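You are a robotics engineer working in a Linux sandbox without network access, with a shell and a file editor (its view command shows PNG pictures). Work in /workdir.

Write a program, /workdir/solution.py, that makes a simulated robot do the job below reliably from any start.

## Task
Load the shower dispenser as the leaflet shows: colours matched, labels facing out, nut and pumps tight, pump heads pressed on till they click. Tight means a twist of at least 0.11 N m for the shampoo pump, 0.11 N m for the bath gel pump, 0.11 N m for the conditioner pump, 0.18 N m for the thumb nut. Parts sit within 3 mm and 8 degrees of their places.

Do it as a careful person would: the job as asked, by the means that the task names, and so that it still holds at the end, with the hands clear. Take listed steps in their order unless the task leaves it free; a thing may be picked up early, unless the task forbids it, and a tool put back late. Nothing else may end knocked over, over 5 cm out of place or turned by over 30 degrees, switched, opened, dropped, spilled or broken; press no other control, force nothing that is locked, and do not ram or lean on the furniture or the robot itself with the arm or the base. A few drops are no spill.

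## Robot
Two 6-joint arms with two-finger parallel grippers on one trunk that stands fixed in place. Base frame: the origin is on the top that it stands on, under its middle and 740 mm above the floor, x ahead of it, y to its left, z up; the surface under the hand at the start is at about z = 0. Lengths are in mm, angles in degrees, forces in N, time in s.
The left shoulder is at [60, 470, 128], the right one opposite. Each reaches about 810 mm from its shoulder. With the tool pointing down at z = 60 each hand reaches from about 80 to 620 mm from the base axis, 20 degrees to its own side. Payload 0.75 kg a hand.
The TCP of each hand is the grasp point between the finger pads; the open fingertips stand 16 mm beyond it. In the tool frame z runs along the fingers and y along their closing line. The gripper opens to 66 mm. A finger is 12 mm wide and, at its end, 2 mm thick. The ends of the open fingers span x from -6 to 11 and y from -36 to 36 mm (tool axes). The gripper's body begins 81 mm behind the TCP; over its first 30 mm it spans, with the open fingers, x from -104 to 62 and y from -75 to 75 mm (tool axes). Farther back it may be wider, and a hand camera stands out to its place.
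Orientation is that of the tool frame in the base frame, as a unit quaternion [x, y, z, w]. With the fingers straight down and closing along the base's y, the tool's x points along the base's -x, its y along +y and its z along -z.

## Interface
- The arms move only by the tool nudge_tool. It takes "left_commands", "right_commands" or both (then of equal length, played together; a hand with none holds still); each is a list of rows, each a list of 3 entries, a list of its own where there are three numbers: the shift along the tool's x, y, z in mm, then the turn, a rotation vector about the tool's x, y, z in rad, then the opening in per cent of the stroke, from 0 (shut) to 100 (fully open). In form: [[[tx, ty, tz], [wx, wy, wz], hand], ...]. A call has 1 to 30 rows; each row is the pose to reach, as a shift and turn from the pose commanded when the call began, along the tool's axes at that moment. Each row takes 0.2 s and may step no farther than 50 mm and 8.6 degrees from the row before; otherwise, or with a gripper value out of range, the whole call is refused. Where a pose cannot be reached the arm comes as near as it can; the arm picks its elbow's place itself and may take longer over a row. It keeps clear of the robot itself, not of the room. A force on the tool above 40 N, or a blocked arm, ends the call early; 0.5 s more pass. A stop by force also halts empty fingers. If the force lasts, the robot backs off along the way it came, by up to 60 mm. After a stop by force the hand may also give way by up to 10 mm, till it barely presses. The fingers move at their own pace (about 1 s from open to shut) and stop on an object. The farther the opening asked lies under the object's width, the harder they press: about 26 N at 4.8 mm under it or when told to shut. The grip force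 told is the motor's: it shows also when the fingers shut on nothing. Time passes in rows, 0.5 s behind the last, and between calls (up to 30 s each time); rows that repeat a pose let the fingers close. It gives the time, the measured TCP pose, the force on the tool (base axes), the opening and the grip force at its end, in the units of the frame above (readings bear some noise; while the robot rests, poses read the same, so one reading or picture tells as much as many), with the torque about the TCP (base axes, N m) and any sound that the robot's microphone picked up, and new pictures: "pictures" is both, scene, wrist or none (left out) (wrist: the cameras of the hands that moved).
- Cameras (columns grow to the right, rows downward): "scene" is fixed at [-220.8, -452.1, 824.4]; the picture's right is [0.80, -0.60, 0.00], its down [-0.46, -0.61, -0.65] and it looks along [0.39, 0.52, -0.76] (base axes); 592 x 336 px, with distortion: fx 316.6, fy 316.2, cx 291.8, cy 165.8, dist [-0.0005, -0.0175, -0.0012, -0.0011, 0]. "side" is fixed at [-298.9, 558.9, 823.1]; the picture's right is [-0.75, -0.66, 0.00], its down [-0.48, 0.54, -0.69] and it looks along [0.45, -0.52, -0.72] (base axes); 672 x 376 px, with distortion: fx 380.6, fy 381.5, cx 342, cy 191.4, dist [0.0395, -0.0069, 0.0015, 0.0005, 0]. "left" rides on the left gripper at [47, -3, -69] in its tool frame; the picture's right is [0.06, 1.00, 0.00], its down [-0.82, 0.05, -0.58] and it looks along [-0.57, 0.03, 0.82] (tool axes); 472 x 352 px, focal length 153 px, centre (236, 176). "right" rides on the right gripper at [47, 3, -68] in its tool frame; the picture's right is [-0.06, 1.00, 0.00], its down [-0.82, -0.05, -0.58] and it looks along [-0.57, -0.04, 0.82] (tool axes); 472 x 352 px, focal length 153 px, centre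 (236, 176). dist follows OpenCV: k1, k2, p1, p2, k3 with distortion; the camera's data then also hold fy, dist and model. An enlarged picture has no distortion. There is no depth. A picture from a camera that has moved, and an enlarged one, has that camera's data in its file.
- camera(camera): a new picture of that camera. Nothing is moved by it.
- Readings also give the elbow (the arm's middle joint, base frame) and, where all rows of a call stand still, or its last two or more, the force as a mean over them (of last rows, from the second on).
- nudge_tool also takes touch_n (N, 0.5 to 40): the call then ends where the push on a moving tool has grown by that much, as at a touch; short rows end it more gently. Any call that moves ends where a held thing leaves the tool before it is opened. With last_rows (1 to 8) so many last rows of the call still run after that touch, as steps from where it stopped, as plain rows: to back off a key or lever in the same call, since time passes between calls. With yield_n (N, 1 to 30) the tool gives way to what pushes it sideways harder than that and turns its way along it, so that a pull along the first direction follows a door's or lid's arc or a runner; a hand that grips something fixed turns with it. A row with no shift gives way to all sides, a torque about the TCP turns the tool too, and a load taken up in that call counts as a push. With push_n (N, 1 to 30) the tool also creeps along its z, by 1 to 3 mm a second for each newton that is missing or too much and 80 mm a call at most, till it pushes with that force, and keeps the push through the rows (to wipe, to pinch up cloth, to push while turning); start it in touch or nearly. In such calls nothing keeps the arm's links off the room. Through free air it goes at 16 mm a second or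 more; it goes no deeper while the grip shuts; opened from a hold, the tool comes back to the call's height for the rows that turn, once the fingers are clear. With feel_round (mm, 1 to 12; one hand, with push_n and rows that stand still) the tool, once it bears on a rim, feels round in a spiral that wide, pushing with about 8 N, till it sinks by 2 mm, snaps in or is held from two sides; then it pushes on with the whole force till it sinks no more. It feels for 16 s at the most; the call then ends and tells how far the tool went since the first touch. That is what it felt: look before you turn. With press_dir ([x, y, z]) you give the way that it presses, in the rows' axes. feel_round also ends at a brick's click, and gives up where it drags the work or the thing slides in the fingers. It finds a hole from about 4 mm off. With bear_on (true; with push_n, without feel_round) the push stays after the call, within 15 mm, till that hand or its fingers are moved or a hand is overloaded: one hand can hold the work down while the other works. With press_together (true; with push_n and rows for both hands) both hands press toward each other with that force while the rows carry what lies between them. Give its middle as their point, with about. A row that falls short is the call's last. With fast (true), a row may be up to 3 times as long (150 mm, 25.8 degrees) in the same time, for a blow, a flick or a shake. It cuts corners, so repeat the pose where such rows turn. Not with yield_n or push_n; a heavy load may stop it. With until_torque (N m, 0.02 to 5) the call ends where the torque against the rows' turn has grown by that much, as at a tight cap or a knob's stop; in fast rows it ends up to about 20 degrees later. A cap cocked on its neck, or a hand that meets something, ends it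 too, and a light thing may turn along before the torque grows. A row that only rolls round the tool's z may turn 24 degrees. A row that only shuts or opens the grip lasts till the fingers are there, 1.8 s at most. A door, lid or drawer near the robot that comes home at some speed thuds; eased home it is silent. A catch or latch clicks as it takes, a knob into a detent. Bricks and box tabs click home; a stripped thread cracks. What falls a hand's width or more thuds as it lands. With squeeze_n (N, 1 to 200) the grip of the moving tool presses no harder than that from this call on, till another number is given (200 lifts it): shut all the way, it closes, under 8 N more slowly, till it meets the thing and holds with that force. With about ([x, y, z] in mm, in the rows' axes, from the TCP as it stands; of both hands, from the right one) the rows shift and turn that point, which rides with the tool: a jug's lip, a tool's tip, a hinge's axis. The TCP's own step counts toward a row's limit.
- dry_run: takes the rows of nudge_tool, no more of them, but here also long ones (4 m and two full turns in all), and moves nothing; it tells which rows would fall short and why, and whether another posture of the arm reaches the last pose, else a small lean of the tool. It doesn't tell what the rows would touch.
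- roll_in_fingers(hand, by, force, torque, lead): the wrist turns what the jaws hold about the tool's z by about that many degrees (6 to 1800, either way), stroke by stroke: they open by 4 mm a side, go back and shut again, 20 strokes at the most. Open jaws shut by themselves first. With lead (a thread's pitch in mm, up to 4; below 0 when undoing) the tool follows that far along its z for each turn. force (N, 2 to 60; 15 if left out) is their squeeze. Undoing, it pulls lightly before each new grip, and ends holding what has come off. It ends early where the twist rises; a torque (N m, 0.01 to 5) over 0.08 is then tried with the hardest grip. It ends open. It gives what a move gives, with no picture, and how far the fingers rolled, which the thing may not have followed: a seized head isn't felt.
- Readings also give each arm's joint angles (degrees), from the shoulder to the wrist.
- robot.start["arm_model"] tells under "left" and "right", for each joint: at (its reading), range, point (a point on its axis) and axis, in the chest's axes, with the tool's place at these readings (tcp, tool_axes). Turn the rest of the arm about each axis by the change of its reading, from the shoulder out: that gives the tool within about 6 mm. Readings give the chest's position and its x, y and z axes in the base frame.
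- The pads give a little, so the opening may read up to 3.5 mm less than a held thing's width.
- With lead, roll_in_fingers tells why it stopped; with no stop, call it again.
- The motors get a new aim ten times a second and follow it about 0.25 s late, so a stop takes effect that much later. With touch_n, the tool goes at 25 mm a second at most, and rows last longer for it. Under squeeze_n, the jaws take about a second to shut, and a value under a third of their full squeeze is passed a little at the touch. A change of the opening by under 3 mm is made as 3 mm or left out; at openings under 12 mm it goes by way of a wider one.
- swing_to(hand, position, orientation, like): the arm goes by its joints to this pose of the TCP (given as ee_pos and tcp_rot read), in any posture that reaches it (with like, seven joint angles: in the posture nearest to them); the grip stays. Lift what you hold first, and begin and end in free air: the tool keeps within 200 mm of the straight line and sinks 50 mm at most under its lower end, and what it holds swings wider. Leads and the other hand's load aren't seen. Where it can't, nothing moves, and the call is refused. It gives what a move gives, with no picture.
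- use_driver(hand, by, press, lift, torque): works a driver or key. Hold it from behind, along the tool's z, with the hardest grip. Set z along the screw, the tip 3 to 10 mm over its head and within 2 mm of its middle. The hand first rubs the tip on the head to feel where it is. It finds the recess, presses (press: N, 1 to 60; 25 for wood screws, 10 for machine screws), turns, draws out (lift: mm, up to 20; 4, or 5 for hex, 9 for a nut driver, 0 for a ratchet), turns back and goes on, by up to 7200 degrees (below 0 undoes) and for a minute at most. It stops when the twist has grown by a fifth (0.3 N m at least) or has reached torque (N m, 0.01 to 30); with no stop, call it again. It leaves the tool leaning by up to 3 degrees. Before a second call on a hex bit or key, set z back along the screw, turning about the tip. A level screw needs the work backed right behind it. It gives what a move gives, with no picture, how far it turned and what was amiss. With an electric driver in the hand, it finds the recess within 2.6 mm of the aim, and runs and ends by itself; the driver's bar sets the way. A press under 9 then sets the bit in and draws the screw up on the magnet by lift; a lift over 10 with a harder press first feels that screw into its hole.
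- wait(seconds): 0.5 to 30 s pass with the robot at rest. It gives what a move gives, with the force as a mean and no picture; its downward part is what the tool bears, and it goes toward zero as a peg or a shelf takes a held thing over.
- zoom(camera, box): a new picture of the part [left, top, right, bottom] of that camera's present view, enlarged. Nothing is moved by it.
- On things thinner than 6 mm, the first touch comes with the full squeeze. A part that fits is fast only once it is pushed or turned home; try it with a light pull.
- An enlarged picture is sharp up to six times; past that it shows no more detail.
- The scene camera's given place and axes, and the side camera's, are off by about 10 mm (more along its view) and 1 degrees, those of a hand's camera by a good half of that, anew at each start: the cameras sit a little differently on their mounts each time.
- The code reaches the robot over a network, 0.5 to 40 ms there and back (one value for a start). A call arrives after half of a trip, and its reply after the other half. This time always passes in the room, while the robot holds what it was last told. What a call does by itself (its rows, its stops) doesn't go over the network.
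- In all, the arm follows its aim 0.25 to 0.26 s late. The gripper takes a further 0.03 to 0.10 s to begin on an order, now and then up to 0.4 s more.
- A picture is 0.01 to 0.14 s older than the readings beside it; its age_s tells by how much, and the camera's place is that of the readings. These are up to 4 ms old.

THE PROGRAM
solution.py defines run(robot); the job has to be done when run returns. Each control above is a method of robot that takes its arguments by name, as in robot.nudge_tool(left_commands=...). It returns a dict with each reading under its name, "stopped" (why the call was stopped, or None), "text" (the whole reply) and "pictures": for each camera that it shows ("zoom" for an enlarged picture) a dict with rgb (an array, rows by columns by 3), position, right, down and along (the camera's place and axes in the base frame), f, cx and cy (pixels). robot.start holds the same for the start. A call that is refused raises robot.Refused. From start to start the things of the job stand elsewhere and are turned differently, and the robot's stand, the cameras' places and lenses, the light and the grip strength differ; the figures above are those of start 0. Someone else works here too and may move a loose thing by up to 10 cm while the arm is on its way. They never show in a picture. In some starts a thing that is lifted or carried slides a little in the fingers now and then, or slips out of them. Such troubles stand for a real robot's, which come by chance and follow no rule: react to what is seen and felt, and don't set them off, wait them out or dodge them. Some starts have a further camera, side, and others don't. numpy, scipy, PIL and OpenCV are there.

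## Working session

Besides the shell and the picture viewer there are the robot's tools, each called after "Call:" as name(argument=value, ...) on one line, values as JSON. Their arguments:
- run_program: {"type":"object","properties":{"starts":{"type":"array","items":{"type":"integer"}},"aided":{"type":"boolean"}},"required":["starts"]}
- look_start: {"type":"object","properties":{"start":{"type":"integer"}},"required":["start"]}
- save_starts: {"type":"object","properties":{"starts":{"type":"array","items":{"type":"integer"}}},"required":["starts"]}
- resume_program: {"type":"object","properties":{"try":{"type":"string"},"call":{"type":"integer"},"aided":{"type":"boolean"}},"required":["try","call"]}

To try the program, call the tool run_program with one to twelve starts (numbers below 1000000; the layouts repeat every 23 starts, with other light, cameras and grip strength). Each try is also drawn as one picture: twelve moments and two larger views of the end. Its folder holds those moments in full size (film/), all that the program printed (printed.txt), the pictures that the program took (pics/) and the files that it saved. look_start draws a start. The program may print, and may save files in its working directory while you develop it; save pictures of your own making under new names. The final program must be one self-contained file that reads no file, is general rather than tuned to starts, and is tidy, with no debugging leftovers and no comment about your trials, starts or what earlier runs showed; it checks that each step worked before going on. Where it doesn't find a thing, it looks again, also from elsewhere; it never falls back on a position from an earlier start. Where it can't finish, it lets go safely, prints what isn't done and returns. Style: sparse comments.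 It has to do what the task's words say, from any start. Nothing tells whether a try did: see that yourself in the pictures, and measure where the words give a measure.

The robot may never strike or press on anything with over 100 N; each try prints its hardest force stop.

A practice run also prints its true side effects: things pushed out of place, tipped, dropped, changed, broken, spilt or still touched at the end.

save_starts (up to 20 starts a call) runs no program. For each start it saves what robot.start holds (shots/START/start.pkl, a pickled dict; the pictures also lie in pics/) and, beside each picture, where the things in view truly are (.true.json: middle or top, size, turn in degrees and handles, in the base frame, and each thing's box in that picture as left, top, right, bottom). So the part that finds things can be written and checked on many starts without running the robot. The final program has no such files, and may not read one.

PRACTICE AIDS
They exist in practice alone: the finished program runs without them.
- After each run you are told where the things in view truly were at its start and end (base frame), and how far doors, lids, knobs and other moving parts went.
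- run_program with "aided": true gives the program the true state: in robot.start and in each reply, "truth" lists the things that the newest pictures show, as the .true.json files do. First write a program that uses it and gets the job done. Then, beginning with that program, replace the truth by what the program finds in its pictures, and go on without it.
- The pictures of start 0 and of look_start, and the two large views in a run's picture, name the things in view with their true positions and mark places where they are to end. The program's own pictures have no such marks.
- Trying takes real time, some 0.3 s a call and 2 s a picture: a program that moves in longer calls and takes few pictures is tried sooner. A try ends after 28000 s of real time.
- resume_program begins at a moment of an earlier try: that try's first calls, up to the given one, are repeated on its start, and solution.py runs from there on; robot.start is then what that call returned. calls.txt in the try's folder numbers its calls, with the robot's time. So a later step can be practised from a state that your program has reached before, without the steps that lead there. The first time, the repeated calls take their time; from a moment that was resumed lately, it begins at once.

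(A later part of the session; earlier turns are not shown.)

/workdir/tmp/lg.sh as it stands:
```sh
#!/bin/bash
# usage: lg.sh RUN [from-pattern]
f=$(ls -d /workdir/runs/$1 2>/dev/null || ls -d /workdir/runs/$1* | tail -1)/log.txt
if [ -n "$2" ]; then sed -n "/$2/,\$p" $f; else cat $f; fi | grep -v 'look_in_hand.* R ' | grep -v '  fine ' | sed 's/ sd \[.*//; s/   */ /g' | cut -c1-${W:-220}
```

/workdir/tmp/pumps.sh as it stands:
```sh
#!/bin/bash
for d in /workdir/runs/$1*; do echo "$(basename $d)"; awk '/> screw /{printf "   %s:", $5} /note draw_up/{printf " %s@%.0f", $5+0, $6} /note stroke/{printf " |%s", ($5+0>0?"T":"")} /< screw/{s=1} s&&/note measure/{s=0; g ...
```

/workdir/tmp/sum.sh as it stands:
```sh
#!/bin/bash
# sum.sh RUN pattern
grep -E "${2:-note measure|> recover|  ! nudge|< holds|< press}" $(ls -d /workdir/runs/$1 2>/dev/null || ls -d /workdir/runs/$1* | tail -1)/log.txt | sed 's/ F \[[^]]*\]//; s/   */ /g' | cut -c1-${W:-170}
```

Call:
run_program(starts=[23,24,25,26,27,28,29,30,31,32,33,34], aided=true)

```text
start 23: the program ran to its end; ended at 1205 s after 1449 calls; force stops 0; side effects: none; picture: runs/047_start23/film.png
truly, at the start (base frame, mm): square shampoo bottle middle [197.0, 318.0, 63.0], turned -106.0 degrees; square bath gel bottle middle [268.0, 210.0, 63.0], turned -94.0 degrees; square conditioner bottle middle [291.0, 431.0, 63.0], turned -105.0 degrees; locking yoke middle [20.0, 231.0, 3.0], turned -62.0 degrees; thumb nut middle [153.0, -98.0, 8.0], turned -104.0 degrees; shampoo pump middle [220.0, -282.0, 79.0], turned -90.0 degrees; bath gel pump middle [220.0, -158.0, 79.0], turned -90.0 degrees; conditioner pump middle [220.0, -220.0, 79.0], turned -90.0 degrees; shampoo pump head middle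 [28.0, -199.0, 11.0], turned -122.0 degrees; bath gel pump head middle [-16.0, -275.0, 11.0], turned -129.0 degrees; conditioner pump head middle [137.0, -191.0, 11.0], turned -110.0 degrees; leaflet middle [464.0, 78.0, 133.0], turned -88.0 degrees
truly, at the end (base frame, mm): square shampoo bottle middle [160.0, 109.0, 71.0], turned -90.0 degrees; square bath gel bottle middle [159.0, 51.0, 71.0], turned -90.0 degrees; square conditioner bottle middle [160.0, -9.0, 71.0], turned -90.0 degrees; locking yoke middle [182.0, 51.0, 116.0], turned -89.0 degrees; thumb nut middle [212.0, 50.0, 126.0], turned 119.0 degrees; shampoo pump middle [160.0, 109.0, 85.0], turned -128.0 degrees; bath gel pump middle [159.0, 51.0, 85.0], turned -139.0 degrees; conditioner pump middle [160.0, -9.0, 85.0], turned -140.0 degrees; shampoo pump head middle [149.0, 109.0, 152.0], turned -90.0 degrees; bath gel pump head middle [148.0, 51.0, 152.0], turned -90.0 degrees; conditioner pump head middle [149.0, -9.0, 152.0], turned -90.0 degrees; leaflet middle [456.0, 194.0, 133.0], turned -88.0 degrees
the nut is not to be seen on the dispenser
ok real 1578 in calls 1470 21:59:19

start 24: the program ran to its end; ended at 1056 s after 1348 calls; force stops 0; side effects: none; picture: runs/047_start24/film.png
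truly, at the start (base frame, mm): square shampoo bottle middle [191.0, 221.0, 63.0], turned -109.0 degrees; square bath gel bottle middle [259.0, 119.0, 63.0], turned -99.0 degrees; square conditioner bottle middle [303.0, 280.0, 63.0], turned -105.0 degrees; locking yoke middle [53.0, 175.0, 17.0], turned -95.0 degrees; thumb nut middle [27.0, -285.0, 8.0], turned -60.0 degrees; shampoo pump middle [220.0, -382.0, 79.0], turned -90.0 degrees; bath gel pump middle [220.0, -258.0, 79.0], turned -90.0 degrees; conditioner pump middle [220.0, -320.0, 79.0], turned -90.0 degrees; shampoo pump head middle [136.0, -288.0, 11.0], turned -71.0 degrees; bath gel pump head middle [138.0, -361.0, 11.0], turned -57.0 degrees; conditioner pump head middle [-4.0, -159.0, 11.0], turned -117.0 degrees; leaflet middle [456.0, -58.0, 133.0], turned -82.0 degrees
truly, at the end (base frame, mm): square shampoo bottle middle [160.0, 10.0, 71.0], turned -90.0 degrees; square bath gel bottle middle [161.0, -49.0, 71.0], turned -90.0 degrees; square conditioner bottle middle [160.0, -111.0, 71.0], turned -90.0 degrees; locking yoke middle [181.0, -49.0, 116.0], turned -89.0 degrees; thumb nut middle [212.0, -50.0, 126.0], turned -13.0 degrees; shampoo pump middle [160.0, 10.0, 85.0], turned -107.0 degrees; bath gel pump middle [161.0, -49.0, 85.0], turned -135.0 degrees; conditioner pump middle [160.0, -111.0, 85.0], turned -145.0 degrees; shampoo pump head middle [149.0, 10.0, 152.0], turned -90.0 degrees; bath gel pump head middle [150.0, -50.0, 152.0], turned -90.0 degrees; conditioner pump head middle [149.0, -111.0, 152.0], turned -90.0 degrees
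the right arm was stopped: stopped in row 1 (right hand): the held thing left the tool; the commanded pose is now the measured one
ok real 1606 in calls 1506 21:58:40

start 25: the program ran to its end; ended at 1013 s after 1261 calls; force stops 0; side effects: none; picture: runs/047_start25/film.png
truly, at the start (base frame, mm): square shampoo bottle middle [246.0, 212.0, 63.0], turned -74.0 degrees; square bath gel bottle middle [287.0, -3.0, 63.0], turned -66.0 degrees; square conditioner bottle middle [166.0, 327.0, 63.0], turned -100.0 degrees; locking yoke middle [5.0, 183.0, 13.0], turned -99.0 degrees; thumb nut middle [-4.0, -245.0, 8.0], turned -60.0 degrees; shampoo pump middle [220.0, -382.0, 79.0], turned -90.0 degrees; bath gel pump middle [220.0, -258.0, 79.0], turned -90.0 degrees; conditioner pump middle [220.0, -320.0, 79.0], turned -90.0 degrees; shampoo pump head middle [9.0, -192.0, 11.0], turned -96.0 degrees; bath gel pump head middle [91.0, -352.0, 11.0], turned -92.0 degrees; conditioner pump head middle [-10.0, -108.0, 11.0], turned -88.0 degrees
truly, at the end (base frame, mm): square shampoo bottle middle [159.0, 10.0, 71.0], turned -90.0 degrees; square bath gel bottle middle [161.0, -49.0, 71.0], turned -90.0 degrees; square conditioner bottle middle [159.0, -111.0, 71.0], turned -90.0 degrees; locking yoke middle [182.0, -50.0, 116.0], turned -91.0 degrees; thumb nut middle [212.0, -50.0, 126.0], turned -14.0 degrees; shampoo pump middle [159.0, 10.0, 85.0], turned -116.0 degrees; bath gel pump middle [161.0, -49.0, 85.0], turned -152.0 degrees; conditioner pump middle [159.0, -111.0, 85.0], turned -121.0 degrees; shampoo pump head middle [149.0, 10.0, 153.0], turned -90.0 degrees; bath gel pump head middle [150.0, -49.0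, 152.0], turned -90.0 degrees; conditioner pump head middle [149.0, -111.0, 152.0], turned -90.0 degrees
ok real 1416 in calls 1322 22:00:01

start 26: the program ran to its end; ended at 971 s after 1243 calls; force stops 0; side effects: none; picture: runs/047_start26/film.png
truly, at the start (base frame, mm): square shampoo bottle middle [152.0, 173.0, 63.0], turned -119.0 degrees; square bath gel bottle middle [226.0, 123.0, 63.0], turned -98.0 degrees; square conditioner bottle middle [163.0, 255.0, 63.0], turned -66.0 degrees; locking yoke middle [50.0, 251.0, 16.0], turned -84.0 degrees; thumb nut middle [69.0, -159.0, 8.0], turned -102.0 degrees; shampoo pump middle [220.0, -382.0, 79.0], turned -90.0 degrees; bath gel pump middle [220.0, -258.0, 79.0], turned -90.0 degrees; conditioner pump middle [220.0, -320.0, 79.0], turned -90.0 degrees; shampoo pump head middle [76.0, -323.0, 11.0], turned -93.0 degrees; bath gel pump head middle [149.0, -317.0, 11.0], turned -95.0 degrees; conditioner pump head middle [149.0, -263.0, 11.0], turned -91.0 degrees
truly, at the end (base frame, mm): square shampoo bottle middle [160.0, 9.0, 71.0], turned -90.0 degrees; square bath gel bottle middle [159.0, -49.0, 71.0], turned -90.0 degrees; square conditioner bottle middle [160.0, -111.0, 71.0], turned -90.0 degrees; locking yoke middle [182.0, -49.0, 116.0], turned -89.0 degrees; thumb nut middle [212.0, -50.0, 126.0], turned -34.0 degrees; shampoo pump middle [160.0, 9.0, 85.0], turned -109.0 degrees; bath gel pump middle [159.0, -49.0, 85.0], turned -130.0 degrees; conditioner pump middle [160.0, -111.0, 85.0], turned -130.0 degrees; shampoo pump head middle [149.0, 9.0, 152.0], turned -90.0 degrees; bath gel pump head middle [148.0, -49.0, 152.0], turned -90.0 degrees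; conditioner pump head middle [149.0, -111.0, 152.0], turned -90.0 degrees
ok real 1502 in calls 1412 21:58:34

start 27: the program ran to its end; ended at 995 s after 1296 calls; force stops 0; side effects: none; picture: runs/047_start27/film.png
truly, at the start (base frame, mm): square shampoo bottle middle [302.0, 196.0, 63.0], turned -95.0 degrees; square bath gel bottle middle [179.0, 119.0, 63.0], turned -82.0 degrees; square conditioner bottle middle [216.0, 323.0, 63.0], turned -94.0 degrees; locking yoke middle [63.0, 221.0, 17.0], turned -64.0 degrees; thumb nut middle [60.0, -104.0, 8.0], turned -63.0 degrees; shampoo pump middle [220.0, -382.0, 79.0], turned -90.0 degrees; bath gel pump middle [220.0, -258.0, 79.0], turned -90.0 degrees; conditioner pump middle [220.0, -320.0, 79.0], turned -90.0 degrees; shampoo pump head middle [91.0, -293.0, 11.0], turned -69.0 degrees; bath gel pump head middle [4.0, -343.0, 11.0], turned -61.0 degrees; conditioner pump head middle [125.0, -193.0, 11.0], turned -118.0 degrees; leaflet middle [457.0, -85.0, 133.0], turned -76.0 degrees
truly, at the end (base frame, mm): square shampoo bottle middle [160.0, 10.0, 71.0], turned -90.0 degrees; square bath gel bottle middle [161.0, -49.0, 71.0], turned -89.0 degrees; square conditioner bottle middle [160.0, -111.0, 71.0], turned -90.0 degrees; locking yoke middle [182.0, -49.0, 116.0], turned -89.0 degrees; thumb nut middle [212.0, -50.0, 126.0], turned -81.0 degrees; shampoo pump middle [160.0, 10.0, 85.0], turned -103.0 degrees; bath gel pump middle [161.0, -49.0, 85.0], turned -136.0 degrees; conditioner pump middle [160.0, -111.0, 85.0], turned -127.0 degrees; shampoo pump head middle [149.0, 10.0, 152.0], turned -90.0 degrees; bath gel pump head middle [150.0,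 -49.0, 152.0], turned -90.0 degrees; conditioner pump head middle [149.0, -111.0, 152.0], turned -90.0 degrees
ok real 1465 in calls 1371 21:58:39

start 28: the program ran to its end; ended at 1284 s after 1576 calls; force stops 0; side effects: none; picture: runs/047_start28/film.png
truly, at the start (base frame, mm): square shampoo bottle middle [285.0, 351.0, 63.0], turned -50.0 degrees; square bath gel bottle middle [190.0, 246.0, 63.0], turned -74.0 degrees; square conditioner bottle middle [199.0, 399.0, 63.0], turned -47.0 degrees; locking yoke middle [62.0, 183.0, 3.0], turned -87.0 degrees; thumb nut middle [11.0, -143.0, 8.0], turned -107.0 degrees; shampoo pump middle [220.0, -282.0, 79.0], turned -90.0 degrees; bath gel pump middle [220.0, -158.0, 79.0], turned -90.0 degrees; conditioner pump middle [220.0, -220.0, 79.0], turned -90.0 degrees; shampoo pump head middle [135.0, -214.0, 11.0], turned -60.0 degrees; bath gel pump head middle [45.0, -199.0, 11.0], turned -68.0 degrees; conditioner pump head middle [90.0, -84.0, 11.0], turned -58.0 degrees; leaflet middle [429.0, -73.0, 133.0], turned -73.0 degrees
truly, at the end (base frame, mm): square shampoo bottle middle [160.0, 109.0, 71.0], turned -90.0 degrees; square bath gel bottle middle [159.0, 49.0, 71.0], turned -90.0 degrees; square conditioner bottle middle [160.0, -9.0, 71.0], turned -91.0 degrees; locking yoke middle [182.0, 50.0, 116.0], turned -90.0 degrees; thumb nut middle [212.0, 50.0, 126.0], turned -7.0 degrees; shampoo pump middle [160.0, 109.0, 85.0], turned -133.0 degrees; bath gel pump middle [159.0, 49.0, 85.0], turned -141.0 degrees; conditioner pump middle [160.0, -9.0, 85.0], turned -126.0 degrees; shampoo pump head middle [149.0, 110.0, 152.0], turned -91.0 degrees; bath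 gel pump head middle [148.0, 49.0, 152.0], turned -90.0 degrees; conditioner pump head middle [150.0, -9.0, 152.0], turned -90.0 degrees
the left arm was stopped: stopped in row 1 (left hand): the held thing left the tool; the commanded pose is now the measured one
the left arm was stopped: stopped in row 1 (left hand): the held thing left the tool; the commanded pose is now the measured one
the left arm was stopped: stopped in row 1 (left hand): the held thing left the tool; the commanded pose is now the measured one
the left arm was stopped: stopped in row 1 (left hand): the held thing left the tool; the commanded pose is now the measured one
the left arm was stopped: stopped in row 1 (left hand): the held thing left the tool; the commanded pose is now the measured one
ok real 1706 in calls 1602 21:58:38

start 29: the program ran to its end; ended at 1057 s after 1283 calls; force stops 0; side effects: none; picture: runs/047_start29/film.png
truly, at the start (base frame, mm): square shampoo bottle middle [132.0, 347.0, 63.0], turned -57.0 degrees; square bath gel bottle middle [188.0, 240.0, 63.0], turned -116.0 degrees; square conditioner bottle middle [311.0, 335.0, 63.0], turned -89.0 degrees; locking yoke middle [25.0, 191.0, 3.0], turned -63.0 degrees; thumb nut middle [-4.0, -151.0, 8.0], turned -122.0 degrees; shampoo pump middle [220.0, -282.0, 79.0], turned -90.0 degrees; bath gel pump middle [220.0, -158.0, 79.0], turned -90.0 degrees; conditioner pump middle [220.0, -220.0, 79.0], turned -90.0 degrees; shampoo pump head middle [147.0, -191.0, 11.0], turned -72.0 degrees; bath gel pump head middle [133.0, -278.0, 11.0], turned -99.0 degrees; conditioner pump head middle [130.0, -97.0, 11.0], turned -116.0 degrees; leaflet middle [475.0, 59.0, 133.0], turned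 -81.0 degrees
truly, at the end (base frame, mm): square shampoo bottle middle [160.0, 110.0, 71.0], turned -91.0 degrees; square bath gel bottle middle [159.0, 49.0, 71.0], turned -90.0 degrees; square conditioner bottle middle [161.0, -10.0, 71.0], turned -90.0 degrees; locking yoke middle [182.0, 49.0, 116.0], turned -90.0 degrees; thumb nut middle [212.0, 50.0, 126.0], turned -61.0 degrees; shampoo pump middle [160.0, 110.0, 85.0], turned 169.0 degrees; bath gel pump middle [159.0, 49.0, 85.0], turned 22.0 degrees; conditioner pump middle [161.0, -10.0, 85.0], turned -162.0 degrees; shampoo pump head middle [149.0, 110.0, 152.0], turned -90.0 degrees; bath gel pump head middle [148.0, 49.0, 152.0], turned -90.0 degrees; conditioner pump head middle [150.0, -10.0, 152.0], turned -90.0 degrees
ok real 1465 in calls 1375 21:59:18

start 30: the program ran to its end; ended at 1051 s after 1300 calls; force stops 0; side effects: none; picture: runs/047_start30/film.png
truly, at the start (base frame, mm): square shampoo bottle middle [182.0, 196.0, 63.0], turned -72.0 degrees; square bath gel bottle middle [111.0, 126.0, 63.0], turned -88.0 degrees; square conditioner bottle middle [262.0, 213.0, 63.0], turned -81.0 degrees; locking yoke middle [-6.0, 184.0, 11.0], turned -94.0 degrees; thumb nut middle [4.0, -117.0, 8.0], turned -92.0 degrees; shampoo pump middle [220.0, -382.0, 79.0], turned -90.0 degrees; bath gel pump middle [220.0, -258.0, 79.0], turned -90.0 degrees; conditioner pump middle [220.0, -320.0, 79.0], turned -90.0 degrees; shampoo pump head middle [38.0, -187.0, 11.0], turned -95.0 degrees; bath gel pump head middle [12.0, -285.0, 11.0], turned -95.0 degrees; conditioner pump head middle [46.0, -235.0, 11.0], turned -97.0 degrees
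truly, at the end (base frame, mm): square shampoo bottle middle [161.0, 10.0, 71.0], turned -90.0 degrees; square bath gel bottle middle [161.0, -50.0, 71.0], turned -90.0 degrees; square conditioner bottle middle [161.0, -111.0, 71.0], turned -91.0 degrees; locking yoke middle [182.0, -50.0, 116.0], turned -90.0 degrees; thumb nut middle [212.0, -50.0, 126.0], turned -10.0 degrees; shampoo pump middle [161.0, 10.0, 85.0], turned -109.0 degrees; bath gel pump middle [161.0, -50.0, 85.0], turned -129.0 degrees; conditioner pump middle [161.0, -111.0, 85.0], turned -131.0 degrees; shampoo pump head middle [169.0, 3.0, 152.0], turned 53.0 degrees; bath gel pump head middle [150.0, -50.0, 152.0], turned -90.0 degrees; conditioner pump head middle [150.0, -111.0, 152.0], turned -90.0 degrees
the conditioner head is not where it was
ok real 1472 in calls 1357 21:59:21

start 31: the program ran to its end; ended at 1046 s after 1284 calls; force stops 0; side effects: none; picture: runs/047_start31/film.png
truly, at the start (base frame, mm): square shampoo bottle middle [328.0, 130.0, 63.0], turned -69.0 degrees; square bath gel bottle middle [190.0, 172.0, 63.0], turned -89.0 degrees; square conditioner bottle middle [139.0, 246.0, 63.0], turned -50.0 degrees; locking yoke middle [36.0, 170.0, 17.0], turned -92.0 degrees; thumb nut middle [-1.0, -255.0, 8.0], turned -75.0 degrees; shampoo pump middle [220.0, -382.0, 79.0], turned -90.0 degrees; bath gel pump middle [220.0, -258.0, 79.0], turned -90.0 degrees; conditioner pump middle [220.0, -320.0, 79.0], turned -90.0 degrees; shampoo pump head middle [96.0, -314.0, 11.0], turned -122.0 degrees; bath gel pump head middle [22.0, -308.0, 11.0], turned -100.0 degrees; conditioner pump head middle [29.0, -160.0, 11.0], turned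 -111.0 degrees; leaflet middle [470.0, -109.0, 133.0], turned -90.0 degrees
truly, at the end (base frame, mm): square shampoo bottle middle [161.0, 10.0, 71.0], turned -90.0 degrees; square bath gel bottle middle [161.0, -50.0, 71.0], turned -91.0 degrees; square conditioner bottle middle [160.0, -111.0, 71.0], turned -90.0 degrees; locking yoke middle [183.0, -50.0, 116.0], turned -89.0 degrees; thumb nut middle [212.0, -50.0, 126.0], turned -18.0 degrees; shampoo pump middle [161.0, 10.0, 85.0], turned -105.0 degrees; bath gel pump middle [161.0, -50.0, 85.0], turned -151.0 degrees; conditioner pump middle [160.0, -111.0, 85.0], turned -136.0 degrees; shampoo pump head middle [150.0, 10.0, 152.0], turned -89.0 degrees; bath gel pump head middle [150.0, -50.0, 153.0], turned -89.0 degrees; conditioner pump head middle [150.0, -111.0, 153.0], turned -90.0 degrees
ok real 1525 in calls 1442 21:59:16

start 32: the program ran to its end; ended at 1057 s after 1360 calls; force stops 0; side effects: none; picture: runs/047_start32/film.png
truly, at the start (base frame, mm): square shampoo bottle middle [244.0, 281.0, 63.0], turned -104.0 degrees; square bath gel bottle middle [271.0, 191.0, 63.0], turned -98.0 degrees; square conditioner bottle middle [176.0, 387.0, 63.0], turned -57.0 degrees; locking yoke middle [106.0, 265.0, 13.0], turned -89.0 degrees; thumb nut middle [23.0, -94.0, 8.0], turned -68.0 degrees; shampoo pump middle [220.0, -332.0, 79.0], turned -90.0 degrees; bath gel pump middle [220.0, -208.0, 79.0], turned -90.0 degrees; conditioner pump middle [220.0, -270.0, 79.0], turned -90.0 degrees; shampoo pump head middle [74.0, -260.0, 11.0], turned -83.0 degrees; bath gel pump head middle [-27.0, -329.0, 11.0], turned -89.0 degrees; conditioner pump head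 middle [23.0, -151.0, 11.0], turned -81.0 degrees; leaflet middle [429.0, 1.0, 133.0], turned -95.0 degrees
truly, at the end (base frame, mm): square shampoo bottle middle [160.0, 60.0, 71.0], turned -89.0 degrees; square bath gel bottle middle [160.0, 0.0, 71.0], turned -91.0 degrees; square conditioner bottle middle [161.0, -60.0, 71.0], turned -90.0 degrees; locking yoke middle [181.0, 1.0, 116.0], turned -89.0 degrees; thumb nut middle [212.0, 0.0, 126.0], turned -97.0 degrees; shampoo pump middle [160.0, 60.0, 85.0], turned -141.0 degrees; bath gel pump middle [160.0, 0.0, 85.0], turned -139.0 degrees; conditioner pump middle [161.0, -60.0, 85.0], turned -134.0 degrees; shampoo pump head middle [149.0, 60.0, 152.0], turned -90.0 degrees; bath gel pump head middle [150.0, 0.0, 152.0], turned -89.0 degrees; conditioner pump head middle [150.0, -60.0, 152.0], turned -90.0 degrees
the bath gel head is not where it was
ok real 1578 in calls 1460 22:00:01

start 33: the program ran to its end; ended at 1352 s after 1627 calls; force stops 0; side effects: none; picture: runs/047_start33/film.png
truly, at the start (base frame, mm): square shampoo bottle middle [98.0, -320.0, 63.0], turned 116.0 degrees; square bath gel bottle middle [-29.0, -128.0, 63.0], turned 75.0 degrees; square conditioner bottle middle [-5.0, -273.0, 63.0], turned 124.0 degrees; locking yoke middle [231.0, -340.0, 17.0], turned 82.0 degrees; thumb nut middle [318.0, 40.0, 8.0], turned 126.0 degrees; shampoo pump middle [80.0, 282.0, 79.0], turned 90.0 degrees; bath gel pump middle [80.0, 158.0, 79.0], turned 90.0 degrees; conditioner pump middle [80.0, 220.0, 79.0], turned 90.0 degrees; shampoo pump head middle [246.0, 96.0, 11.0], turned 82.0 degrees; bath gel pump head middle [167.0, 251.0, 11.0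], turned 88.0 degrees; conditioner pump head middle [204.0, 152.0, 11.0], turned 84.0 degrees
truly, at the end (base frame, mm): square shampoo bottle middle [141.0, -110.0, 71.0], turned 90.0 degrees; square bath gel bottle middle [141.0, -50.0, 71.0], turned 90.0 degrees; square conditioner bottle middle [141.0, 9.0, 71.0], turned 90.0 degrees; locking yoke middle [119.0, -51.0, 116.0], turned 90.0 degrees; thumb nut middle [88.0, -50.0, 126.0], turned 155.0 degrees; shampoo pump middle [141.0, -110.0, 85.0], turned 26.0 degrees; bath gel pump middle [141.0, -50.0, 85.0], turned 16.0 degrees; conditioner pump middle [141.0, 9.0, 85.0], turned 11.0 degrees; shampoo pump head middle [152.0, -111.0, 152.0], turned 89.0 degrees; bath gel pump head middle [152.0, -50.0, 152.0], turned 89.0 degrees; conditioner pump head middle [151.0, 9.0, 152.0], turned 90.0 degrees
the left arm was stopped: stopped in row 1 (left hand): the held thing left the tool; the commanded pose is now the measured one
the left arm was stopped: stopped in row 1 (left hand): the held thing left the tool; the commanded pose is now the measured one
the left arm was stopped: stopped in row 1 (left hand): the held thing left the tool; the commanded pose is now the measured one
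the left arm was stopped: stopped in row 1 (left hand): the held thing left the tool; the commanded pose is now the measured one
the left arm was stopped: stopped in row 1 (left hand): the held thing left the tool; the commanded pose is now the measured one
ok real 1794 in calls 1693 21:59:56

start 34: the program ran to its end; ended at 1173 s after 1470 calls; force stops 0; side effects: none; picture: runs/047_start34/film.png
truly, at the start (base frame, mm): square shampoo bottle middle [320.0, 107.0, 63.0], turned -66.0 degrees; square bath gel bottle middle [354.0, -1.0, 63.0], turned -65.0 degrees; square conditioner bottle middle [197.0, 278.0, 63.0], turned -55.0 degrees; locking yoke middle [77.0, 168.0, 16.0], turned -92.0 degrees; thumb nut middle [-3.0, -98.0, 8.0], turned -114.0 degrees; shampoo pump middle [220.0, -382.0, 79.0], turned -90.0 degrees; bath gel pump middle [220.0, -258.0, 79.0], turned -90.0 degrees; conditioner pump middle [220.0, -320.0, 79.0], turned -90.0 degrees; shampoo pump head middle [-9.0, -255.0, 11.0], turned -52.0 degrees; bath gel pump head middle [90.0, -319.0, 11.0], turned -60.0 degrees; conditioner pump head middle [158.0, -274.0, 11.0], turned -89.0 degrees
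truly, at the end (base frame, mm): square shampoo bottle middle [160.0, 10.0, 71.0], turned -91.0 degrees; square bath gel bottle middle [161.0, -50.0, 71.0], turned -90.0 degrees; square conditioner bottle middle [161.0, -110.0, 71.0], turned -90.0 degrees; locking yoke middle [182.0, -50.0, 116.0], turned -90.0 degrees; thumb nut middle [212.0, -50.0, 126.0], turned -117.0 degrees; shampoo pump middle [160.0, 10.0, 85.0], turned -117.0 degrees; bath gel pump middle [161.0, -50.0, 85.0], turned -147.0 degrees; conditioner pump middle [161.0, -110.0, 85.0], turned -124.0 degrees; shampoo pump head middle [149.0, 10.0, 152.0], turned -91.0 degrees; bath gel pump head middle [150.0, -50.0, 152.0], turned -91.0 degrees; conditioner pump head middle [150.0, -110.0, 152.0], turned -90.0 degrees
the right arm was stopped: stopped in row 1 (right hand): the held thing left the tool; the commanded pose is now the measured one
the right arm was stopped: stopped in row 1 (right hand): the held thing left the tool; the commanded pose is now the measured one
ok real 1628 in calls 1534 22:00:01
```

```bash
cd /workdir; tmp/pumps.sh 047; for s in 23 24 28 30 32 33 34; do echo "--- $s"; W=150 tmp/sum.sh 047_start$s '> recover|put off|> relay|> lay_down|heard: [^s]'; done
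```

```text
047_start23
   nut: | | | | | | | 0@-20 1@-23 2@-26 3@-24 4@-22 |T  h=-0.41
   shampoo: | | | 0@109 1@130 2@127 3@128 |T  h=0.65
   bath: | | | 0@119 1@130 2@137 |T  h=0.64
   conditioner: | | | 0@124 1@130 2@137 |T  h=0.47
047_start24
   nut: | | | | | | | 0@30 1@26 2@24   nut: | 0@-117 1@-115 2@-118 |T  h=-0.24
   shampoo: | | | 0@113 1@129 2@136 3@132 4@134 |T  h=0.25
   bath: | | | 0@123 1@135 2@136 |T  h=0.43
   conditioner: | | | 0@128 1@140 2@141 3@142 |T  h=0.47
047_start25
   nut: | | | | | | | 0@21 1@28 2@30 |T  h=0.31
   shampoo: | | | 0@138 1@145 2@147 |T  h=0.51
   bath: | | | 0@134 1@145 2@147 |T  h=0.51
   conditioner: | | | 0@118 1@134 2@136 3@138 |T  h=0.36
047_start26
   nut: | | | | | | | 0@-5 1@-2 2@-5 |T  h=-0.1
   shampoo: | | | 0@108 1@130 2@127 3@128 |T  h=0.08
   bath: | | | 0@118 1@125 2@132 |T  h=0.51
   conditioner: | | | 0@104 1@125 2@127 3@128 |T  h=0.53
047_start27
   nut: | | | | | | | 0@10 1@12 2@9 |T  h=-0.54
   shampoo: | | | 0@118 1@130 2@136 |T  h=0.36
   bath: | | | 0@123 1@130 2@137 |T  h=0.34
   conditioner: | | | 0@103 1@120 2@122 3@127 |T  h=0.54
047_start28
   nut: | | | | | | | 0@16 1@18 2@25 3@48 4@45 5@48 6@70 7@81   nut: | 0@-121 1@-119 2@-96   nut: 0@-96 1@-100 2@-102   nut: 0@-121 1@-119 2@-123 3@-96 4@-99 5@-102   nut: 0@-102 1@-105   nut: 0@-121 1@-119 2@-123 3@-126
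   shampoo: | | | 0@99 1@140 2@136 3@138 |T  h=0.26
   bath: | | | 0@-56 1@130 2@136 3@138 |T  h=0.42
   conditioner: | | | 0@114 1@125 2@126 |T  h=0.5
047_start29
   nut: | | | | | | | 0@-75 1@21 2@18 3@20 |T  h=-0.01
   shampoo: | | | 0@89 1@106 2@127 3@129 4@130 |T  h=0.57
   bath: | | | 0@-101 1@150 2@152 3@153 |T  h=0.67
   conditioner: | | | 0@-111 1@145 2@147 3@144 4@145 |T  h=0.35
047_start30
   nut: | | | | | | | 0@1 1@-2 2@-5 3@-3 4@-6 5@-3 6@-6 7@-4 8@-7 9@0 |T  h=-0.56
   shampoo: | | | 0@103 1@125 2@127 3@128 |T  h=0.44
   bath: | | | 0@114 1@130 2@127 3@124 4@125 5@127 |T  h=0.93
   conditioner: | | | 0@133 1@150 2@152 3@153 |T  h=0.51
047_start31
   nut: | | | | | | | 0@-25 1@-24 2@-28 3@-31 4@-24 |T  h=-0.27
   shampoo: | | | 0@108 1@129 2@131 3@128 |T  h=0.59
   bath: | | | 0@129 1@145 2@143 3@144 |T  h=0.4
   conditioner: | | | 0@123 1@144 2@147 | 0@-132 1@-135 2@-138 3@-136 4@-140 5@-138 6@-141 7@-139 8@-143 9@-141 10@-139 11@-138 | 0@-131 1@-130 2@-133 3@-136 4@-134 5@-137 6@-126 |T  h=0.44
047_start32
   nut: | | | | | | | 0@1 1@2 2@4 |T  h=-1.59
   shampoo: | | | 0@144 1@140 2@141 |T  h=0.39
   bath: | | | 0@123 1@129 2@126 3@128 |T  h=0.69
   conditioner: | | | 0@119 1@130 2@132 |T  h=0.02
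047_start33
   nut: | | | | | | | 0@5 1@36 2@63   nut: | 0@-92 1@-95 2@-97   nut: 0@-81 1@-46   nut: 0@-90 1@-84   nut: |   nut: 0@-96 1@-80 2@-83 3@-86 4@-83 5@-81 |T  h=-0.23
   shampoo: | | | 0@114 1@125 2@123 |T  h=0.4
   bath: | | | 0@113 1@120 2@122 |T  h=2.13
   bath: 0@-116 1@-114 2@-116 |T  h=0.79
   conditioner: | | | 0@123 1@135 2@137 |T  h=1.33
   conditioner: 0@-132 1@-134 2@-136 3@-139 4@-137 5@-140 6@-138 7@-136 8@-138 9@-132 |T  h=0.46
047_start34
   nut: | | | | | | | 0@21 1@27 2@23 3@20 4@22 5@19 6@21 7@18 8@16 9@23 10@20 11@17 | 0@-127 1@-130 2@-133 3@-131 4@-129 5@-110 6@-99   nut: 0@-122 1@-119 2@-122 3@-125 4@-127 5@-130 6@-128 7@-126 8@-128 9@-131 10@-129 1
   shampoo: | | | 0@94 1@135 2@132 3@133 |T  h=0.17
   bath: | | | 0@128 1@145 2@146 3@143 4@145 |T  h=0.74
   conditioner: | | | 0@-92 1@-96 2@121 3@132 4@139 |T  h=0.61
--- 23
 416 281.1 ! nudge_tool None ['heard: thud']
 424 289.0 > recover nut the nut is not to be seen on the dispenser
--- 24
 517 412.6 > recover nut the right arm was stopped: stopped in row 1 (right hand): the held thing left the tool; th
1167 942.4 > relay bath gel head
--- 28
 514 411.5 > recover nut the left arm was stopped: stopped in row 1 (left hand): the held thing left the tool; the 
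 570 455.0 > recover nut the left arm was stopped: stopped in row 1 (left hand): the held thing left the tool; the 
 618 490.4 > recover nut the left arm was stopped: stopped in row 1 (left hand): the held thing left the tool; the 
 620 492.9 == put off nut
 677 534.1 > recover nut the left arm was stopped: stopped in row 1 (left hand): the held thing left the tool; the 
 721 566.5 > recover nut the left arm was stopped: stopped in row 1 (left hand): the held thing left the tool; the 
--- 30
1216 976.2 > recover conditioner head the conditioner head is not where it was
--- 32
1105 882.2 > recover bath gel head the bath gel head is not where it was
1159 914.4 > relay bath gel head
--- 33
 488 403.4 > recover nut the left arm was stopped: stopped in row 1 (left hand): the held thing left the tool; the 
 550 450.6 > recover nut the left arm was stopped: stopped in row 1 (left hand): the held thing left the tool; the 
 604 496.1 > recover nut the left arm was stopped: stopped in row 1 (left hand): the held thing left the tool; the 
 606 498.6 == put off nut
 656 539.0 > recover nut the left arm was stopped: stopped in row 1 (left hand): the held thing left the tool; the 
 704 579.6 > recover nut the left arm was stopped: stopped in row 1 (left hand): the held thing left the tool; the 
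 785 648.2 > relay shampoo pump
--- 34
 577 456.1 > recover nut the right arm was stopped: stopped in row 1 (right hand): the held thing left the tool; th
 674 531.8 > recover nut the right arm was stopped: stopped in row 1 (right hand): the held thing left the tool; th
```

```bash
cd /workdir; W=200 tmp/lg.sh 047_start30 '> bring shampoo head' | head -90
```

```text
1081 880.1 > bring shampoo head
1081 880.1 > inspect shampoo head
1084 883.5 < go right T([ 55.5 -142.9 146.8] y-89 l180) q[ 91. -4. 110. -0. 73. -0.]
1085 883.5 fit#329 look green R 0.71 n290 [0.7 1.6 -0.8 | -0.1 -0.0 -1.6]
1086 883.5 fit#330 look green 0.71 n295 [0.0 -0.1 -0.1 | -0.0 -0.0 -0.1]
1086 883.5 fit#331 look green R 0.71 n295 [0.1 -0.2 -0.1 | -0.0 -0.0 -1.0]
1088 883.5 < plan_to_seat {2.1, right, {T([-2.1 1.2 24. ] y-30 l180), 25.2, 7, T([0. 0. 0.] y0 l0)}, T([165.4 10.2 141.6] y1 l0)}
1088 883.5 > take right shampoo head {T([-2.1 1.2 24. ] y-30 l180), 25.2, 7, T([0. 0. 0.] y0 l0)}
1091 888.0 < go right T([ 56.8 -186.1 63.8] y-180 l180) q[ 90. -5. 129. 0. 56. 90.]
1092 888.0 fit#332 look green 0.60 n358 [0.4 -0.2 0.6 | 0.1 0.0 -0.2]
1092 888.0 fit#333 look green R 0.60 n360 [0.4 -0.2 0.7 | 0.1 0.2 -0.3]
1093 888.9 < settle True [0.3 0.8 1.0 | 0.0 -0.1 -0.2]
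1094 888.9 fit#334 look green 0.61 n369 [-0.2 -0.2 -0.4 | -0.0 0.1 0.0]
1094 888.9 fit#335 look green R 0.63 n369 [-0.2 -0.2 -0.5 | -0.0 0.3 -0.2]
1095 889.9 < settle True [0.1 1.5 1.6 | 0.2 0.0 -0.2]
1096 889.9 fit#336 look green 0.63 n388 [0.2 0.1 -0.4 | -0.0 0.1 0.1]
1096 889.9 fit#337 look green R 0.63 n388 [0.1 0.1 -0.4 | 0.0 0.2 0.4]
1099 892.3 < settle True [-0.0 0.4 -0.7 | -0.4 0.2 0.1]
1100 893.4 < set_opening 0.0 -> 23.2 26N
1102 894.5 fit#338 look_in_hand green 0.67 n261 [-0.3 -0.0 1.1 | 0.5 0.3 0.0]
1105 900.8 < go right T([163.5 11.2 207.8] y-30 l180) q[ 78. 28. 53. 0. 98. -73.]
1105 900.8 > line_up right (10, 3) [0. 0. 0.]
1108 900.8 fit#340 look_in_hand green 0.62 n491 [0.0 -0.0 0.1 | -0.1 0.0 0.2]
1108 900.8 fit#342 home None 0.80 n1312 [-1.1 1.4 0.7 | -0.2 -0.2 -0.2]
1108 900.8 fit#343 home None R 0.80 n1312 [-1.1 1.4 0.7 | -0.2 -0.2 -0.2]
1108 900.8 fit#344 home green 0.59 n155 [-0.1 0.1 -0.0 | 0.0 0.0 0.0]
1108 900.8 < home miss [-0.8 1.9 -41.5 | -0.2 -0.1 -0.2] hold T([ 2.3 -0.1 23.6] y-30 l180) op 23.2
1111 904.2 < settle True [-0.3 -0.1 0.5 | -0.1 -0.0 -0.0]
1114 904.2 fit#345 look_in_hand green 0.58 n520 [0.0 0.0 -0.0 | -0.0 -0.0 0.2]
1114 904.2 fit#347 home None 0.80 n1110 [0.1 0.6 -0.1 | 0.1 -0.0 0.1]
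1114 904.2 fit#348 home None R 0.80 n1111 [0.1 0.6 -0.1 | 0.1 -0.0 0.1]
1114 904.2 fit#349 home green 0.66 n120 [-0.1 0.1 0.0 | 0.0 0.0 -0.0]
1114 904.2 < home miss [-0.3 0.6 -22.1 | 0.0 -0.0 -0.1] hold T([ 2.3 -0.1 23.6] y-30 l180) op 23.2
1122 911.2 < settle True [0.1 0.1 -1.0 | -0.4 0.1 -0.1]
1125 911.2 fit#350 look_in_hand green 0.58 n536 [0.0 -0.0 -0.0 | -0.0 -0.0 0.2]
1125 911.2 fit#352 home None 0.83 n1066 [0.9 -0.1 0.5 | -0.1 -0.2 -0.4]
1125 911.2 fit#353 home None R 0.83 n1063 [0.9 -0.1 0.5 | -0.1 -0.2 -0.4]
1125 911.2 fit#354 home green 0.72 n119 [-0.0 0.0 0.0 | 0.0 -0.0 0.0]
1125 911.2 < home miss [1.1 0.1 -16.0 | -0.5 -0.1 -0.6] hold T([ 2.3 -0.1 23.6] y-30 l180) op 23.2
1126 912.9 < settle True [0.2 0.1 -0.8 | -0.5 0.1 -0.1]
1129 912.9 fit#355 look_in_hand green 0.58 n541 [-0.0 -0.0 0.0 | 0.0 0.0 0.1]
1129 912.9 fit#357 home None 0.82 n1062 [-0.8 -0.6 -0.3 | -0.0 0.2 0.2]
1129 912.9 fit#358 home None R 0.82 n1063 [-0.8 -0.6 -0.3 | -0.0 0.2 0.2]
1129 912.9 fit#359 home green 0.72 n114 [-0.0 0.0 0.0 | 0.0 -0.0 0.0]
1129 912.9 < home miss [-0.6 -0.5 -16.6 | -0.6 0.4 0.0] hold T([ 2.3 -0.1 23.6] y-31 l180) op 23.2
1135 918.4 < settle True [-0.2 -0.3 -0.2 | -0.6 0.3 -0.1]
1138 918.4 fit#360 look_in_hand green 0.59 n543 [-0.0 -0.1 -0.0 | -0.0 -0.0 0.1]
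1138 918.4 fit#362 home None 0.82 n1057 [-0.2 0.1 0.2 | 0.0 0.0 0.0]
1138 918.4 fit#363 home None R 0.82 n1056 [-0.2 0.1 0.2 | 0.0 0.0 0.0]
1138 918.4 fit#364 home green 0.72 n114 [-0.0 0.0 0.0 | 0.0 -0.0 0.0]
1138 918.4 < home miss [-0.4 -0.2 -15.5 | -0.6 0.3 -0.2] hold T([ 2.3 -0. 23.6] y-31 l180) op 23.2
1138 918.4 > slide_in right T([162.3 12.9 166.2] y-30 l180)
1139 920.3 note slide_in 7.75 9.49 tq -0.01 tw 0.03 F [0.8, 1.4, 6.1]
1140 921.2 note slide_in 3.0 5.99 tq -0.03 tw 0.02 F [0.5, 4.4, 10.2]
1140 921.2 < slide_in True
1140 921.2 > press right T([162.3 12.9 166.2] y-30 l180)
1141 922.1 note press 3.0 3.8 tq -0.01 tw -0.00 F [0.2, 6.4, 15.4]
1142 923.0 ! nudge_tool None ['heard: snap']
1142 923.0 note press 6.0 -0.3 tq 0.02 tw 0.03 F [0.6, 1.4, 11.3]
1143 924.0 note press 9.0 -0.46 tq -0.03 tw 0.03 F [-1.4, -3.5, 11.9]
1143 924.0 < press True
1143 924.0 > let_go right 45
1145 926.4 < set_opening 33.2 -> 33.5 0N
1146 927.5 > check right shampoo head 0 2.2
1146 927.5 > measure right shampoo head 0
1148 927.5 fit#365 view None 0.85 n1073 [-1.0 1.9 2.1 | -0.2 -0.3 -0.3]
1148 927.5 fit#366 view None R 0.84 n1077 [-1.0 2.0 2.1 | -0.2 -0.3 -0.2]
1151 932.6 < go right T([ 92.7 60.1 254.1] y-120 l165) q[89. 29. 44. -7. 94. 28.]
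1153 932.6 fit#367 view None 0.78 n1095 [0.8 1.0 0.8 | -0.2 0.4 -0.5]
1153 932.6 fit#368 view None R 0.79 n1094 [0.9 1.0 0.9 | -0.2 0.5 -0.5]
1153 932.6 fit#369 measure green 0.61 n649 [0.3 -0.0 -0.1 | 0.6 0.8 0.1]
1153 932.6 fit#370 measure green R 0.62 n649 [0.2 -0.0 -0.1 | 0.7 0.8 0.1]
1153 932.6 note measure 0.61 [ 0.26 -0.05 -0.13] [0.64 0.77 0.12] tq 0.05 tw 0.03 F [-0.4, -10.0, -5.5]
1153 932.6 == done shampoo head
1153 932.6 == checkpoint head_green call 1153
1153 932.6 > do bath gel head
1153 932.6 > load bath gel head
1153 932.6 > bring bath gel head
1153 932.6 > inspect bath gel head
1156 936.8 < go right T([ 25.3 -241.3 148.1] y-81 l180) q[ 99. -22. 128. 0. 74. -1.]
1157 936.8 fit#371 look orange R 0.99 n293 [-0.7 1.4 -2.0 | -0.2 -0.1 -1.3]
1158 936.8 fit#372 look orange 0.99 n293 [-0.0 0.0 -0.1 | -0.0 -0.0 0.0]
1160 936.8 < plan_to_seat {1.2, right, {T([ 2.1 1.2 24. ] y-150 l180), 25.2, 7, T([0. 0. 0.] y0 l0)}, T([166.4 -49.6 141.6] y1 l0)}
1160 936.8 > take right bath gel head {T([ 2.1 1.2 24. ] y-150 l180), 25.2, 7, T([0. 0. 0.] y0 l0)}
1163 940.6 < go right T([ 31.3 -283.6 63.9] y-154 l180) q[ 99. -23. 146. -0. 57. 73.]
1164 940.6 fit#373 look orange 0.84 n327 [0.5 -0.1 0.6 | 0.0 0.1 -0.0]
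1164 940.6 fit#374 look orange R 0.85 n326 [0.5 -0.1 0.7 | -0.0 0.2 -0.0]
1165 941.4 < settle True [0.6 1.4 0.4 | 0.3 -0.2 -0.2]
1166 941.4 fit#375 look orange 0.89 n334 [-0.2 0.1 -0.8 | -0.1 0.1 0.0]
1166 941.4 fit#376 look orange R 0.89 n334 [-0.2 0.1 -0.8 | -0.2 0.2 0.0]
```

```bash
cd /workdir; W=200 tmp/lg.sh 047_start30 '1166 941.4 fit#376' | grep -v 'fit#' | grep -v '< home'| head -70; ls runs/047_start30/film
```

```text
00_0s.png
01_35s.png
02_85s.png
03_121s.png
04_170s.png
05_236s.png
06_371s.png
07_509s.png
08_627s.png
09_737s.png
10_906s.png
11_1051s.png
```

```bash
cd /workdir; W=150 tmp/lg.sh 047_start28 '> screw nut' | grep -v 'fit#' | sed -n '1,400p' | awk '/note bear/{printf "%s:%s/%s ", $5,$9,$7; next} {print}' | cut -c1-420 | sed -n '20,90p'
```

```text
 427 327.9 < set_opening 0.0 -> 25.8 30N
 429 333.0 note stroke 0.0 1471.14 tq 0.04 tw 0.11 F [1.5, 0.3, -0.4] [212.0, 50.0, 128.0] [120.0, 135.0] 87.0 0
 431 334.7 < set_opening 38.4 -> 38.1 0N
 434 339.7 < set_opening 0.0 -> 25.2 30N
 436 343.9 note stroke 0.0 1765.67 tq 0.02 tw 0.06 F [-1.7, 3.5, 4.1] [212.0, 50.0, 127.0] [119.0, 134.0] 152.0 0
 438 345.6 < set_opening 38.4 -> 38.1 0N
 441 350.8 < set_opening 0.0 -> 25.5 30N
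 443 355.1 note stroke 0.0 2060.17 tq 0.05 tw 0.08 F [-1.1, 3.2, -0.7] [212.0, 50.0, 126.0] [118.0, 133.0] 216.0 0
 445 356.8 < set_opening 38.4 -> 38.4 0N
 448 361.9 < set_opening 0.0 -> 25.8 30N
 450 363.5 > draw_up left nut
-102.21:0.03/0.05 -97.21:0.08/0.03 -92.21:0.03/0.02 -87.21:0.07/0.06 -82.21:0.08/0.05 -77.21:0.08/0.04 -72.21:0.04/0.04 -67.21:0.05/0.03 -62.21:0.08/0.03 -57.21:0.11/0.05 -52.21:0.10/0.05 -47.21:0.05/0.02 -42.21:0.05/0.07 -37.21:0.08/0.0 -32.21:0.07/0.02 -27.21:0.09/0.06 -22.21:0.14/0.07 -17.21:0.12/0.14 -12.21:0.18/0.16 -7.21:0.10/0.06 -2.21:0.05/0.06 2.79:0.16/0.1 7.79:0.22/0.15 12.79:0.24/0.22 17.79:0.30/0.25  476
14.49:0.22/0.21 19.49:0.30/0.32  480 385.8 note draw_up 1.0 17.57 tq 0.32 tw 0.30 F [-1.1, -12.6, 6.3] [212.0, 50.0, 126.0] [118.0, 133.0] 86.0 0
16.59:0.19/0.16 21.59:0.16/0.14 26.59:0.30/0.23  485 389.7 note draw_up 2.0 24.71 tq 0.23 tw 0.30 F [8.3, -10.8, 9.5] [212.0, 50.0, 126.0] [118.0, 133.0] 86.0 0
29.71:0.21/0.16 34.71:0.16/0.11 39.71:0.13/0.07 44.9:0.09/0.05 49.9:0.29/0.17  491 394.1 note draw_up 3.0 48.07 tq 0.17 tw 0.29 F [-5.1, 20.0, -0.5] [212.0, 50.0, 126.0] [118.0, 133.0] 85.0 0
47.22:0.28/0.29  494 396.3 note draw_up 4.0 45.43 tq 0.29 tw 0.28 F [-2.2, -9.4, 7.9] [212.0, 50.0, 126.0] [118.0, 133.0] 86.0 0
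44.5:0.19/0.18 49.5:0.30/0.29  498 399.3 note draw_up 5.0 47.59 tq 0.29 tw 0.30 F [8.6, -11.6, 7.7] [212.0, 50.0, 126.0] [118.0, 133.0] 87.0 0
52.59:0.30/0.3 57.59:0.27/0.25 62.59:0.13/0.1 66.96:0.16/0.19 71.96:0.32/0.25  504 403.8 note draw_up 6.0 69.95 tq 0.25 tw 0.32 F [-6.5, 25.0, -2.1] [212.0, 50.0, 126.0] [118.0, 133.0] 83.0 0
68.42:0.16/0.18 73.42:-0.04/-0.14 78.42:0.20/0.16 83.42:0.40/0.37  510 408.2 note draw_up 7.0 80.88 tq 0.37 tw 0.40 F [-1.5, 0.9, 6.4] [212.0, 50.0, 126.0] [118.0, 133.0] 81.0 0
79.06:0.23/0.06  514 411.5 ! nudge_tool stopped in row 1 (left hand): the held thing left the tool; the commanded pose is now the []
 514 411.5 > recover nut the left arm was stopped: stopped in row 1 (left hand): the held thing left the tool; the 
 515 412.9 < set_opening 38.4 -> 38.1 0N
 516 414.2 > load nut
 516 414.2 > check left nut 0.2 2.2
 516 414.2 > measure left nut 0.2
 522 419.5 < go left T([141.9 4.1 218.4] y126 l165) q[83. 13. 76. -8. 78. 30.]
 524 419.5 note measure 0.7 [ 0.3 -0.35 -0.16] [0.33 0.45 0. ] tq -0.05 tw -0.01 F [0.4, -5.9, -1.0] [212.0, 50.0, 126.0] [118.0, 133.0] 79.0 0
 524 419.5 > tighten nut
 524 419.5 > screw nut
 527 421.9 < go left T([211. 49.1 184.7] y110 l180) q[70. 18. 74. 0. 88. -0.]
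 532 423.9 < go left T([211. 49.1 151.7] y110 l180) q[70. 18. 80. -0. 81. -0.]
 536 425.9 < settle True [-0.3 0.1 -0.6 | -0.1 -0.5 0.2]
 540 429.3 < settle True [-0.0 0.3 0.7 | 0.2 -0.4 0.1]
 541 430.5 < set_opening 38.4 -> 38.9 0N
 544 434.2 < set_opening 0.0 -> 25.5 30N
 546 436.0 ! nudge_tool stopped in row 2 (left hand): the torque grew by the amount asked; the commanded pose is n []
 546 436.0 note stroke 0.0 2068.01 tq -0.15 tw 0.00 F [-1.9, 3.5, 0.1] [212.0, 50.0, 126.0] [118.0, 133.0] 78.0 0
 547 436.9 < set_opening 38.4 -> 38.4 0N
 551 440.2 < set_opening 0.0 -> 25.5 30N
 551 440.2 > draw_up left nut
-129.52:0.09/0.09 -124.52:0.22/0.16 -119.52:0.25/0.14  555 443.2 note draw_up 0.0 -121.12 tq 0.14 tw 0.25 F [-4.5, 15.0, 0.7] [212.0, 50.0, 126.0] [118.0, 133.0] 78.0 0
-122.1:0.19/0.13 -117.1:0.29/0.27  559 446.1 note draw_up 1.0 -118.92 tq 0.27 tw 0.29 F [-1.9, -15.9, 10.1] [212.0, 50.0, 126.0] [118.0, 133.0] 78.0 0
-118.99:0.08/0.07 -113.99:0.02/0.02 -108.99:0.14/0.14 -103.99:0.21/0.08 -98.99:0.06/0.04 -93.99:0.35/0.3  567 452.2 note draw_up 2.0 -96.24 tq 0.3 tw 0.35 F [2.6, -10.9, 4.0] [212.0, 50.0, 126.0] [118.0, 133.0] 75.0 0
 570 455.0 ! nudge_tool stopped in row 1 (left hand): the held thing left the tool; the commanded pose is now the []
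 570 455.0 > recover nut the left arm was stopped: stopped in row 1 (left hand): the held thing left the tool; the 
 571 456.4 < set_opening 38.4 -> 38.1 0N
 572 457.7 > load nut
 572 457.7 > check left nut 0.2 2.2
 572 457.7 > measure left nut 0.2
 578 462.4 < go left T([141.9 4.1 218.4] y126 l165) q[83. 13. 76. -8. 77. 30.]
 580 462.4 note measure 0.71 [ 0.66 -0.12 -0.31] [ 1.7 -1.2 -0.01] tq -0.01 tw 0.02 F [1.0, -4.3, -3.3] [212.0, 50.0, 126.0] [118.0, 133.0] 75.0 0
 580 462.4 > tighten nut
 580 462.4 > screw nut
 583 464.9 < go left T([211.4 49.3 184.7] y110 l180) q[70. 18. 75. 0. 88. -0.]
 588 466.8 < go left T([211.4 49.3 151.7] y110 l180) q[70. 18. 80. -0. 82. 0.]
 590 466.8 < settle True [-0.7 -0.2 2.0 | -0.1 -0.2 -0.1]
 596 471.9 < settle True [0.3 0.1 -0.6 | 0.2 -0.4 -0.1]
 597 472.6 < set_opening 38.4 -> 38.9 0N
 600 476.2 < set_opening 0.0 -> 25.8 31N
 600 476.2 > draw_up left nut
-129.63:-0.01/-0.02 -124.63:0.10/0.07 -119.63:0.20/0.17 -114.63:-0.03/-0.07 -109.63:0.08/0.0 -104.63:-0.13/-0.17 -99.63:0.01/-0.06 -94.63:0.29/0.28  609 483.0 note draw_up 0.0 -96.47 tq 0.28 tw 0.29 F [-6.1, 10.1, 4.0] [212.0, 50.0, 126.0] [118.0, 133.0] 75.0 0
-97.01:0.44/0.44  612 485.2 note draw_up 1.0 -99.79 tq 0.44 tw 0.44 F [-6.8, -13.7, 11.1] [212.0, 50.0, 126.0] [118.0, 133.0] 78.0 0
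-99.59:0.30/0.27  615 487.4 note draw_up 2.0 -101.51 tq 0.27 tw 0.30 F [5.9, -19.2, 10.0] [212.0, 50.0, 126.0] [118.0, 133.0] 79.0 0
 618 490.4 ! nudge_tool stopped in row 1 (left hand): the held thing left the tool; the commanded pose is now the []
 618 490.4 > recover nut the left arm was stopped: stopped in row 1 (left hand): the held thing left the tool; the 
 619 491.5 < set_opening 38.4 -> 38.1 0N
 620 492.9 == put off nut
 620 492.9 > do nut
 620 492.9 > load nut
 620 492.9 > check left nut 0.2 2.2
 620 492.9 > measure left nut 0.2
```

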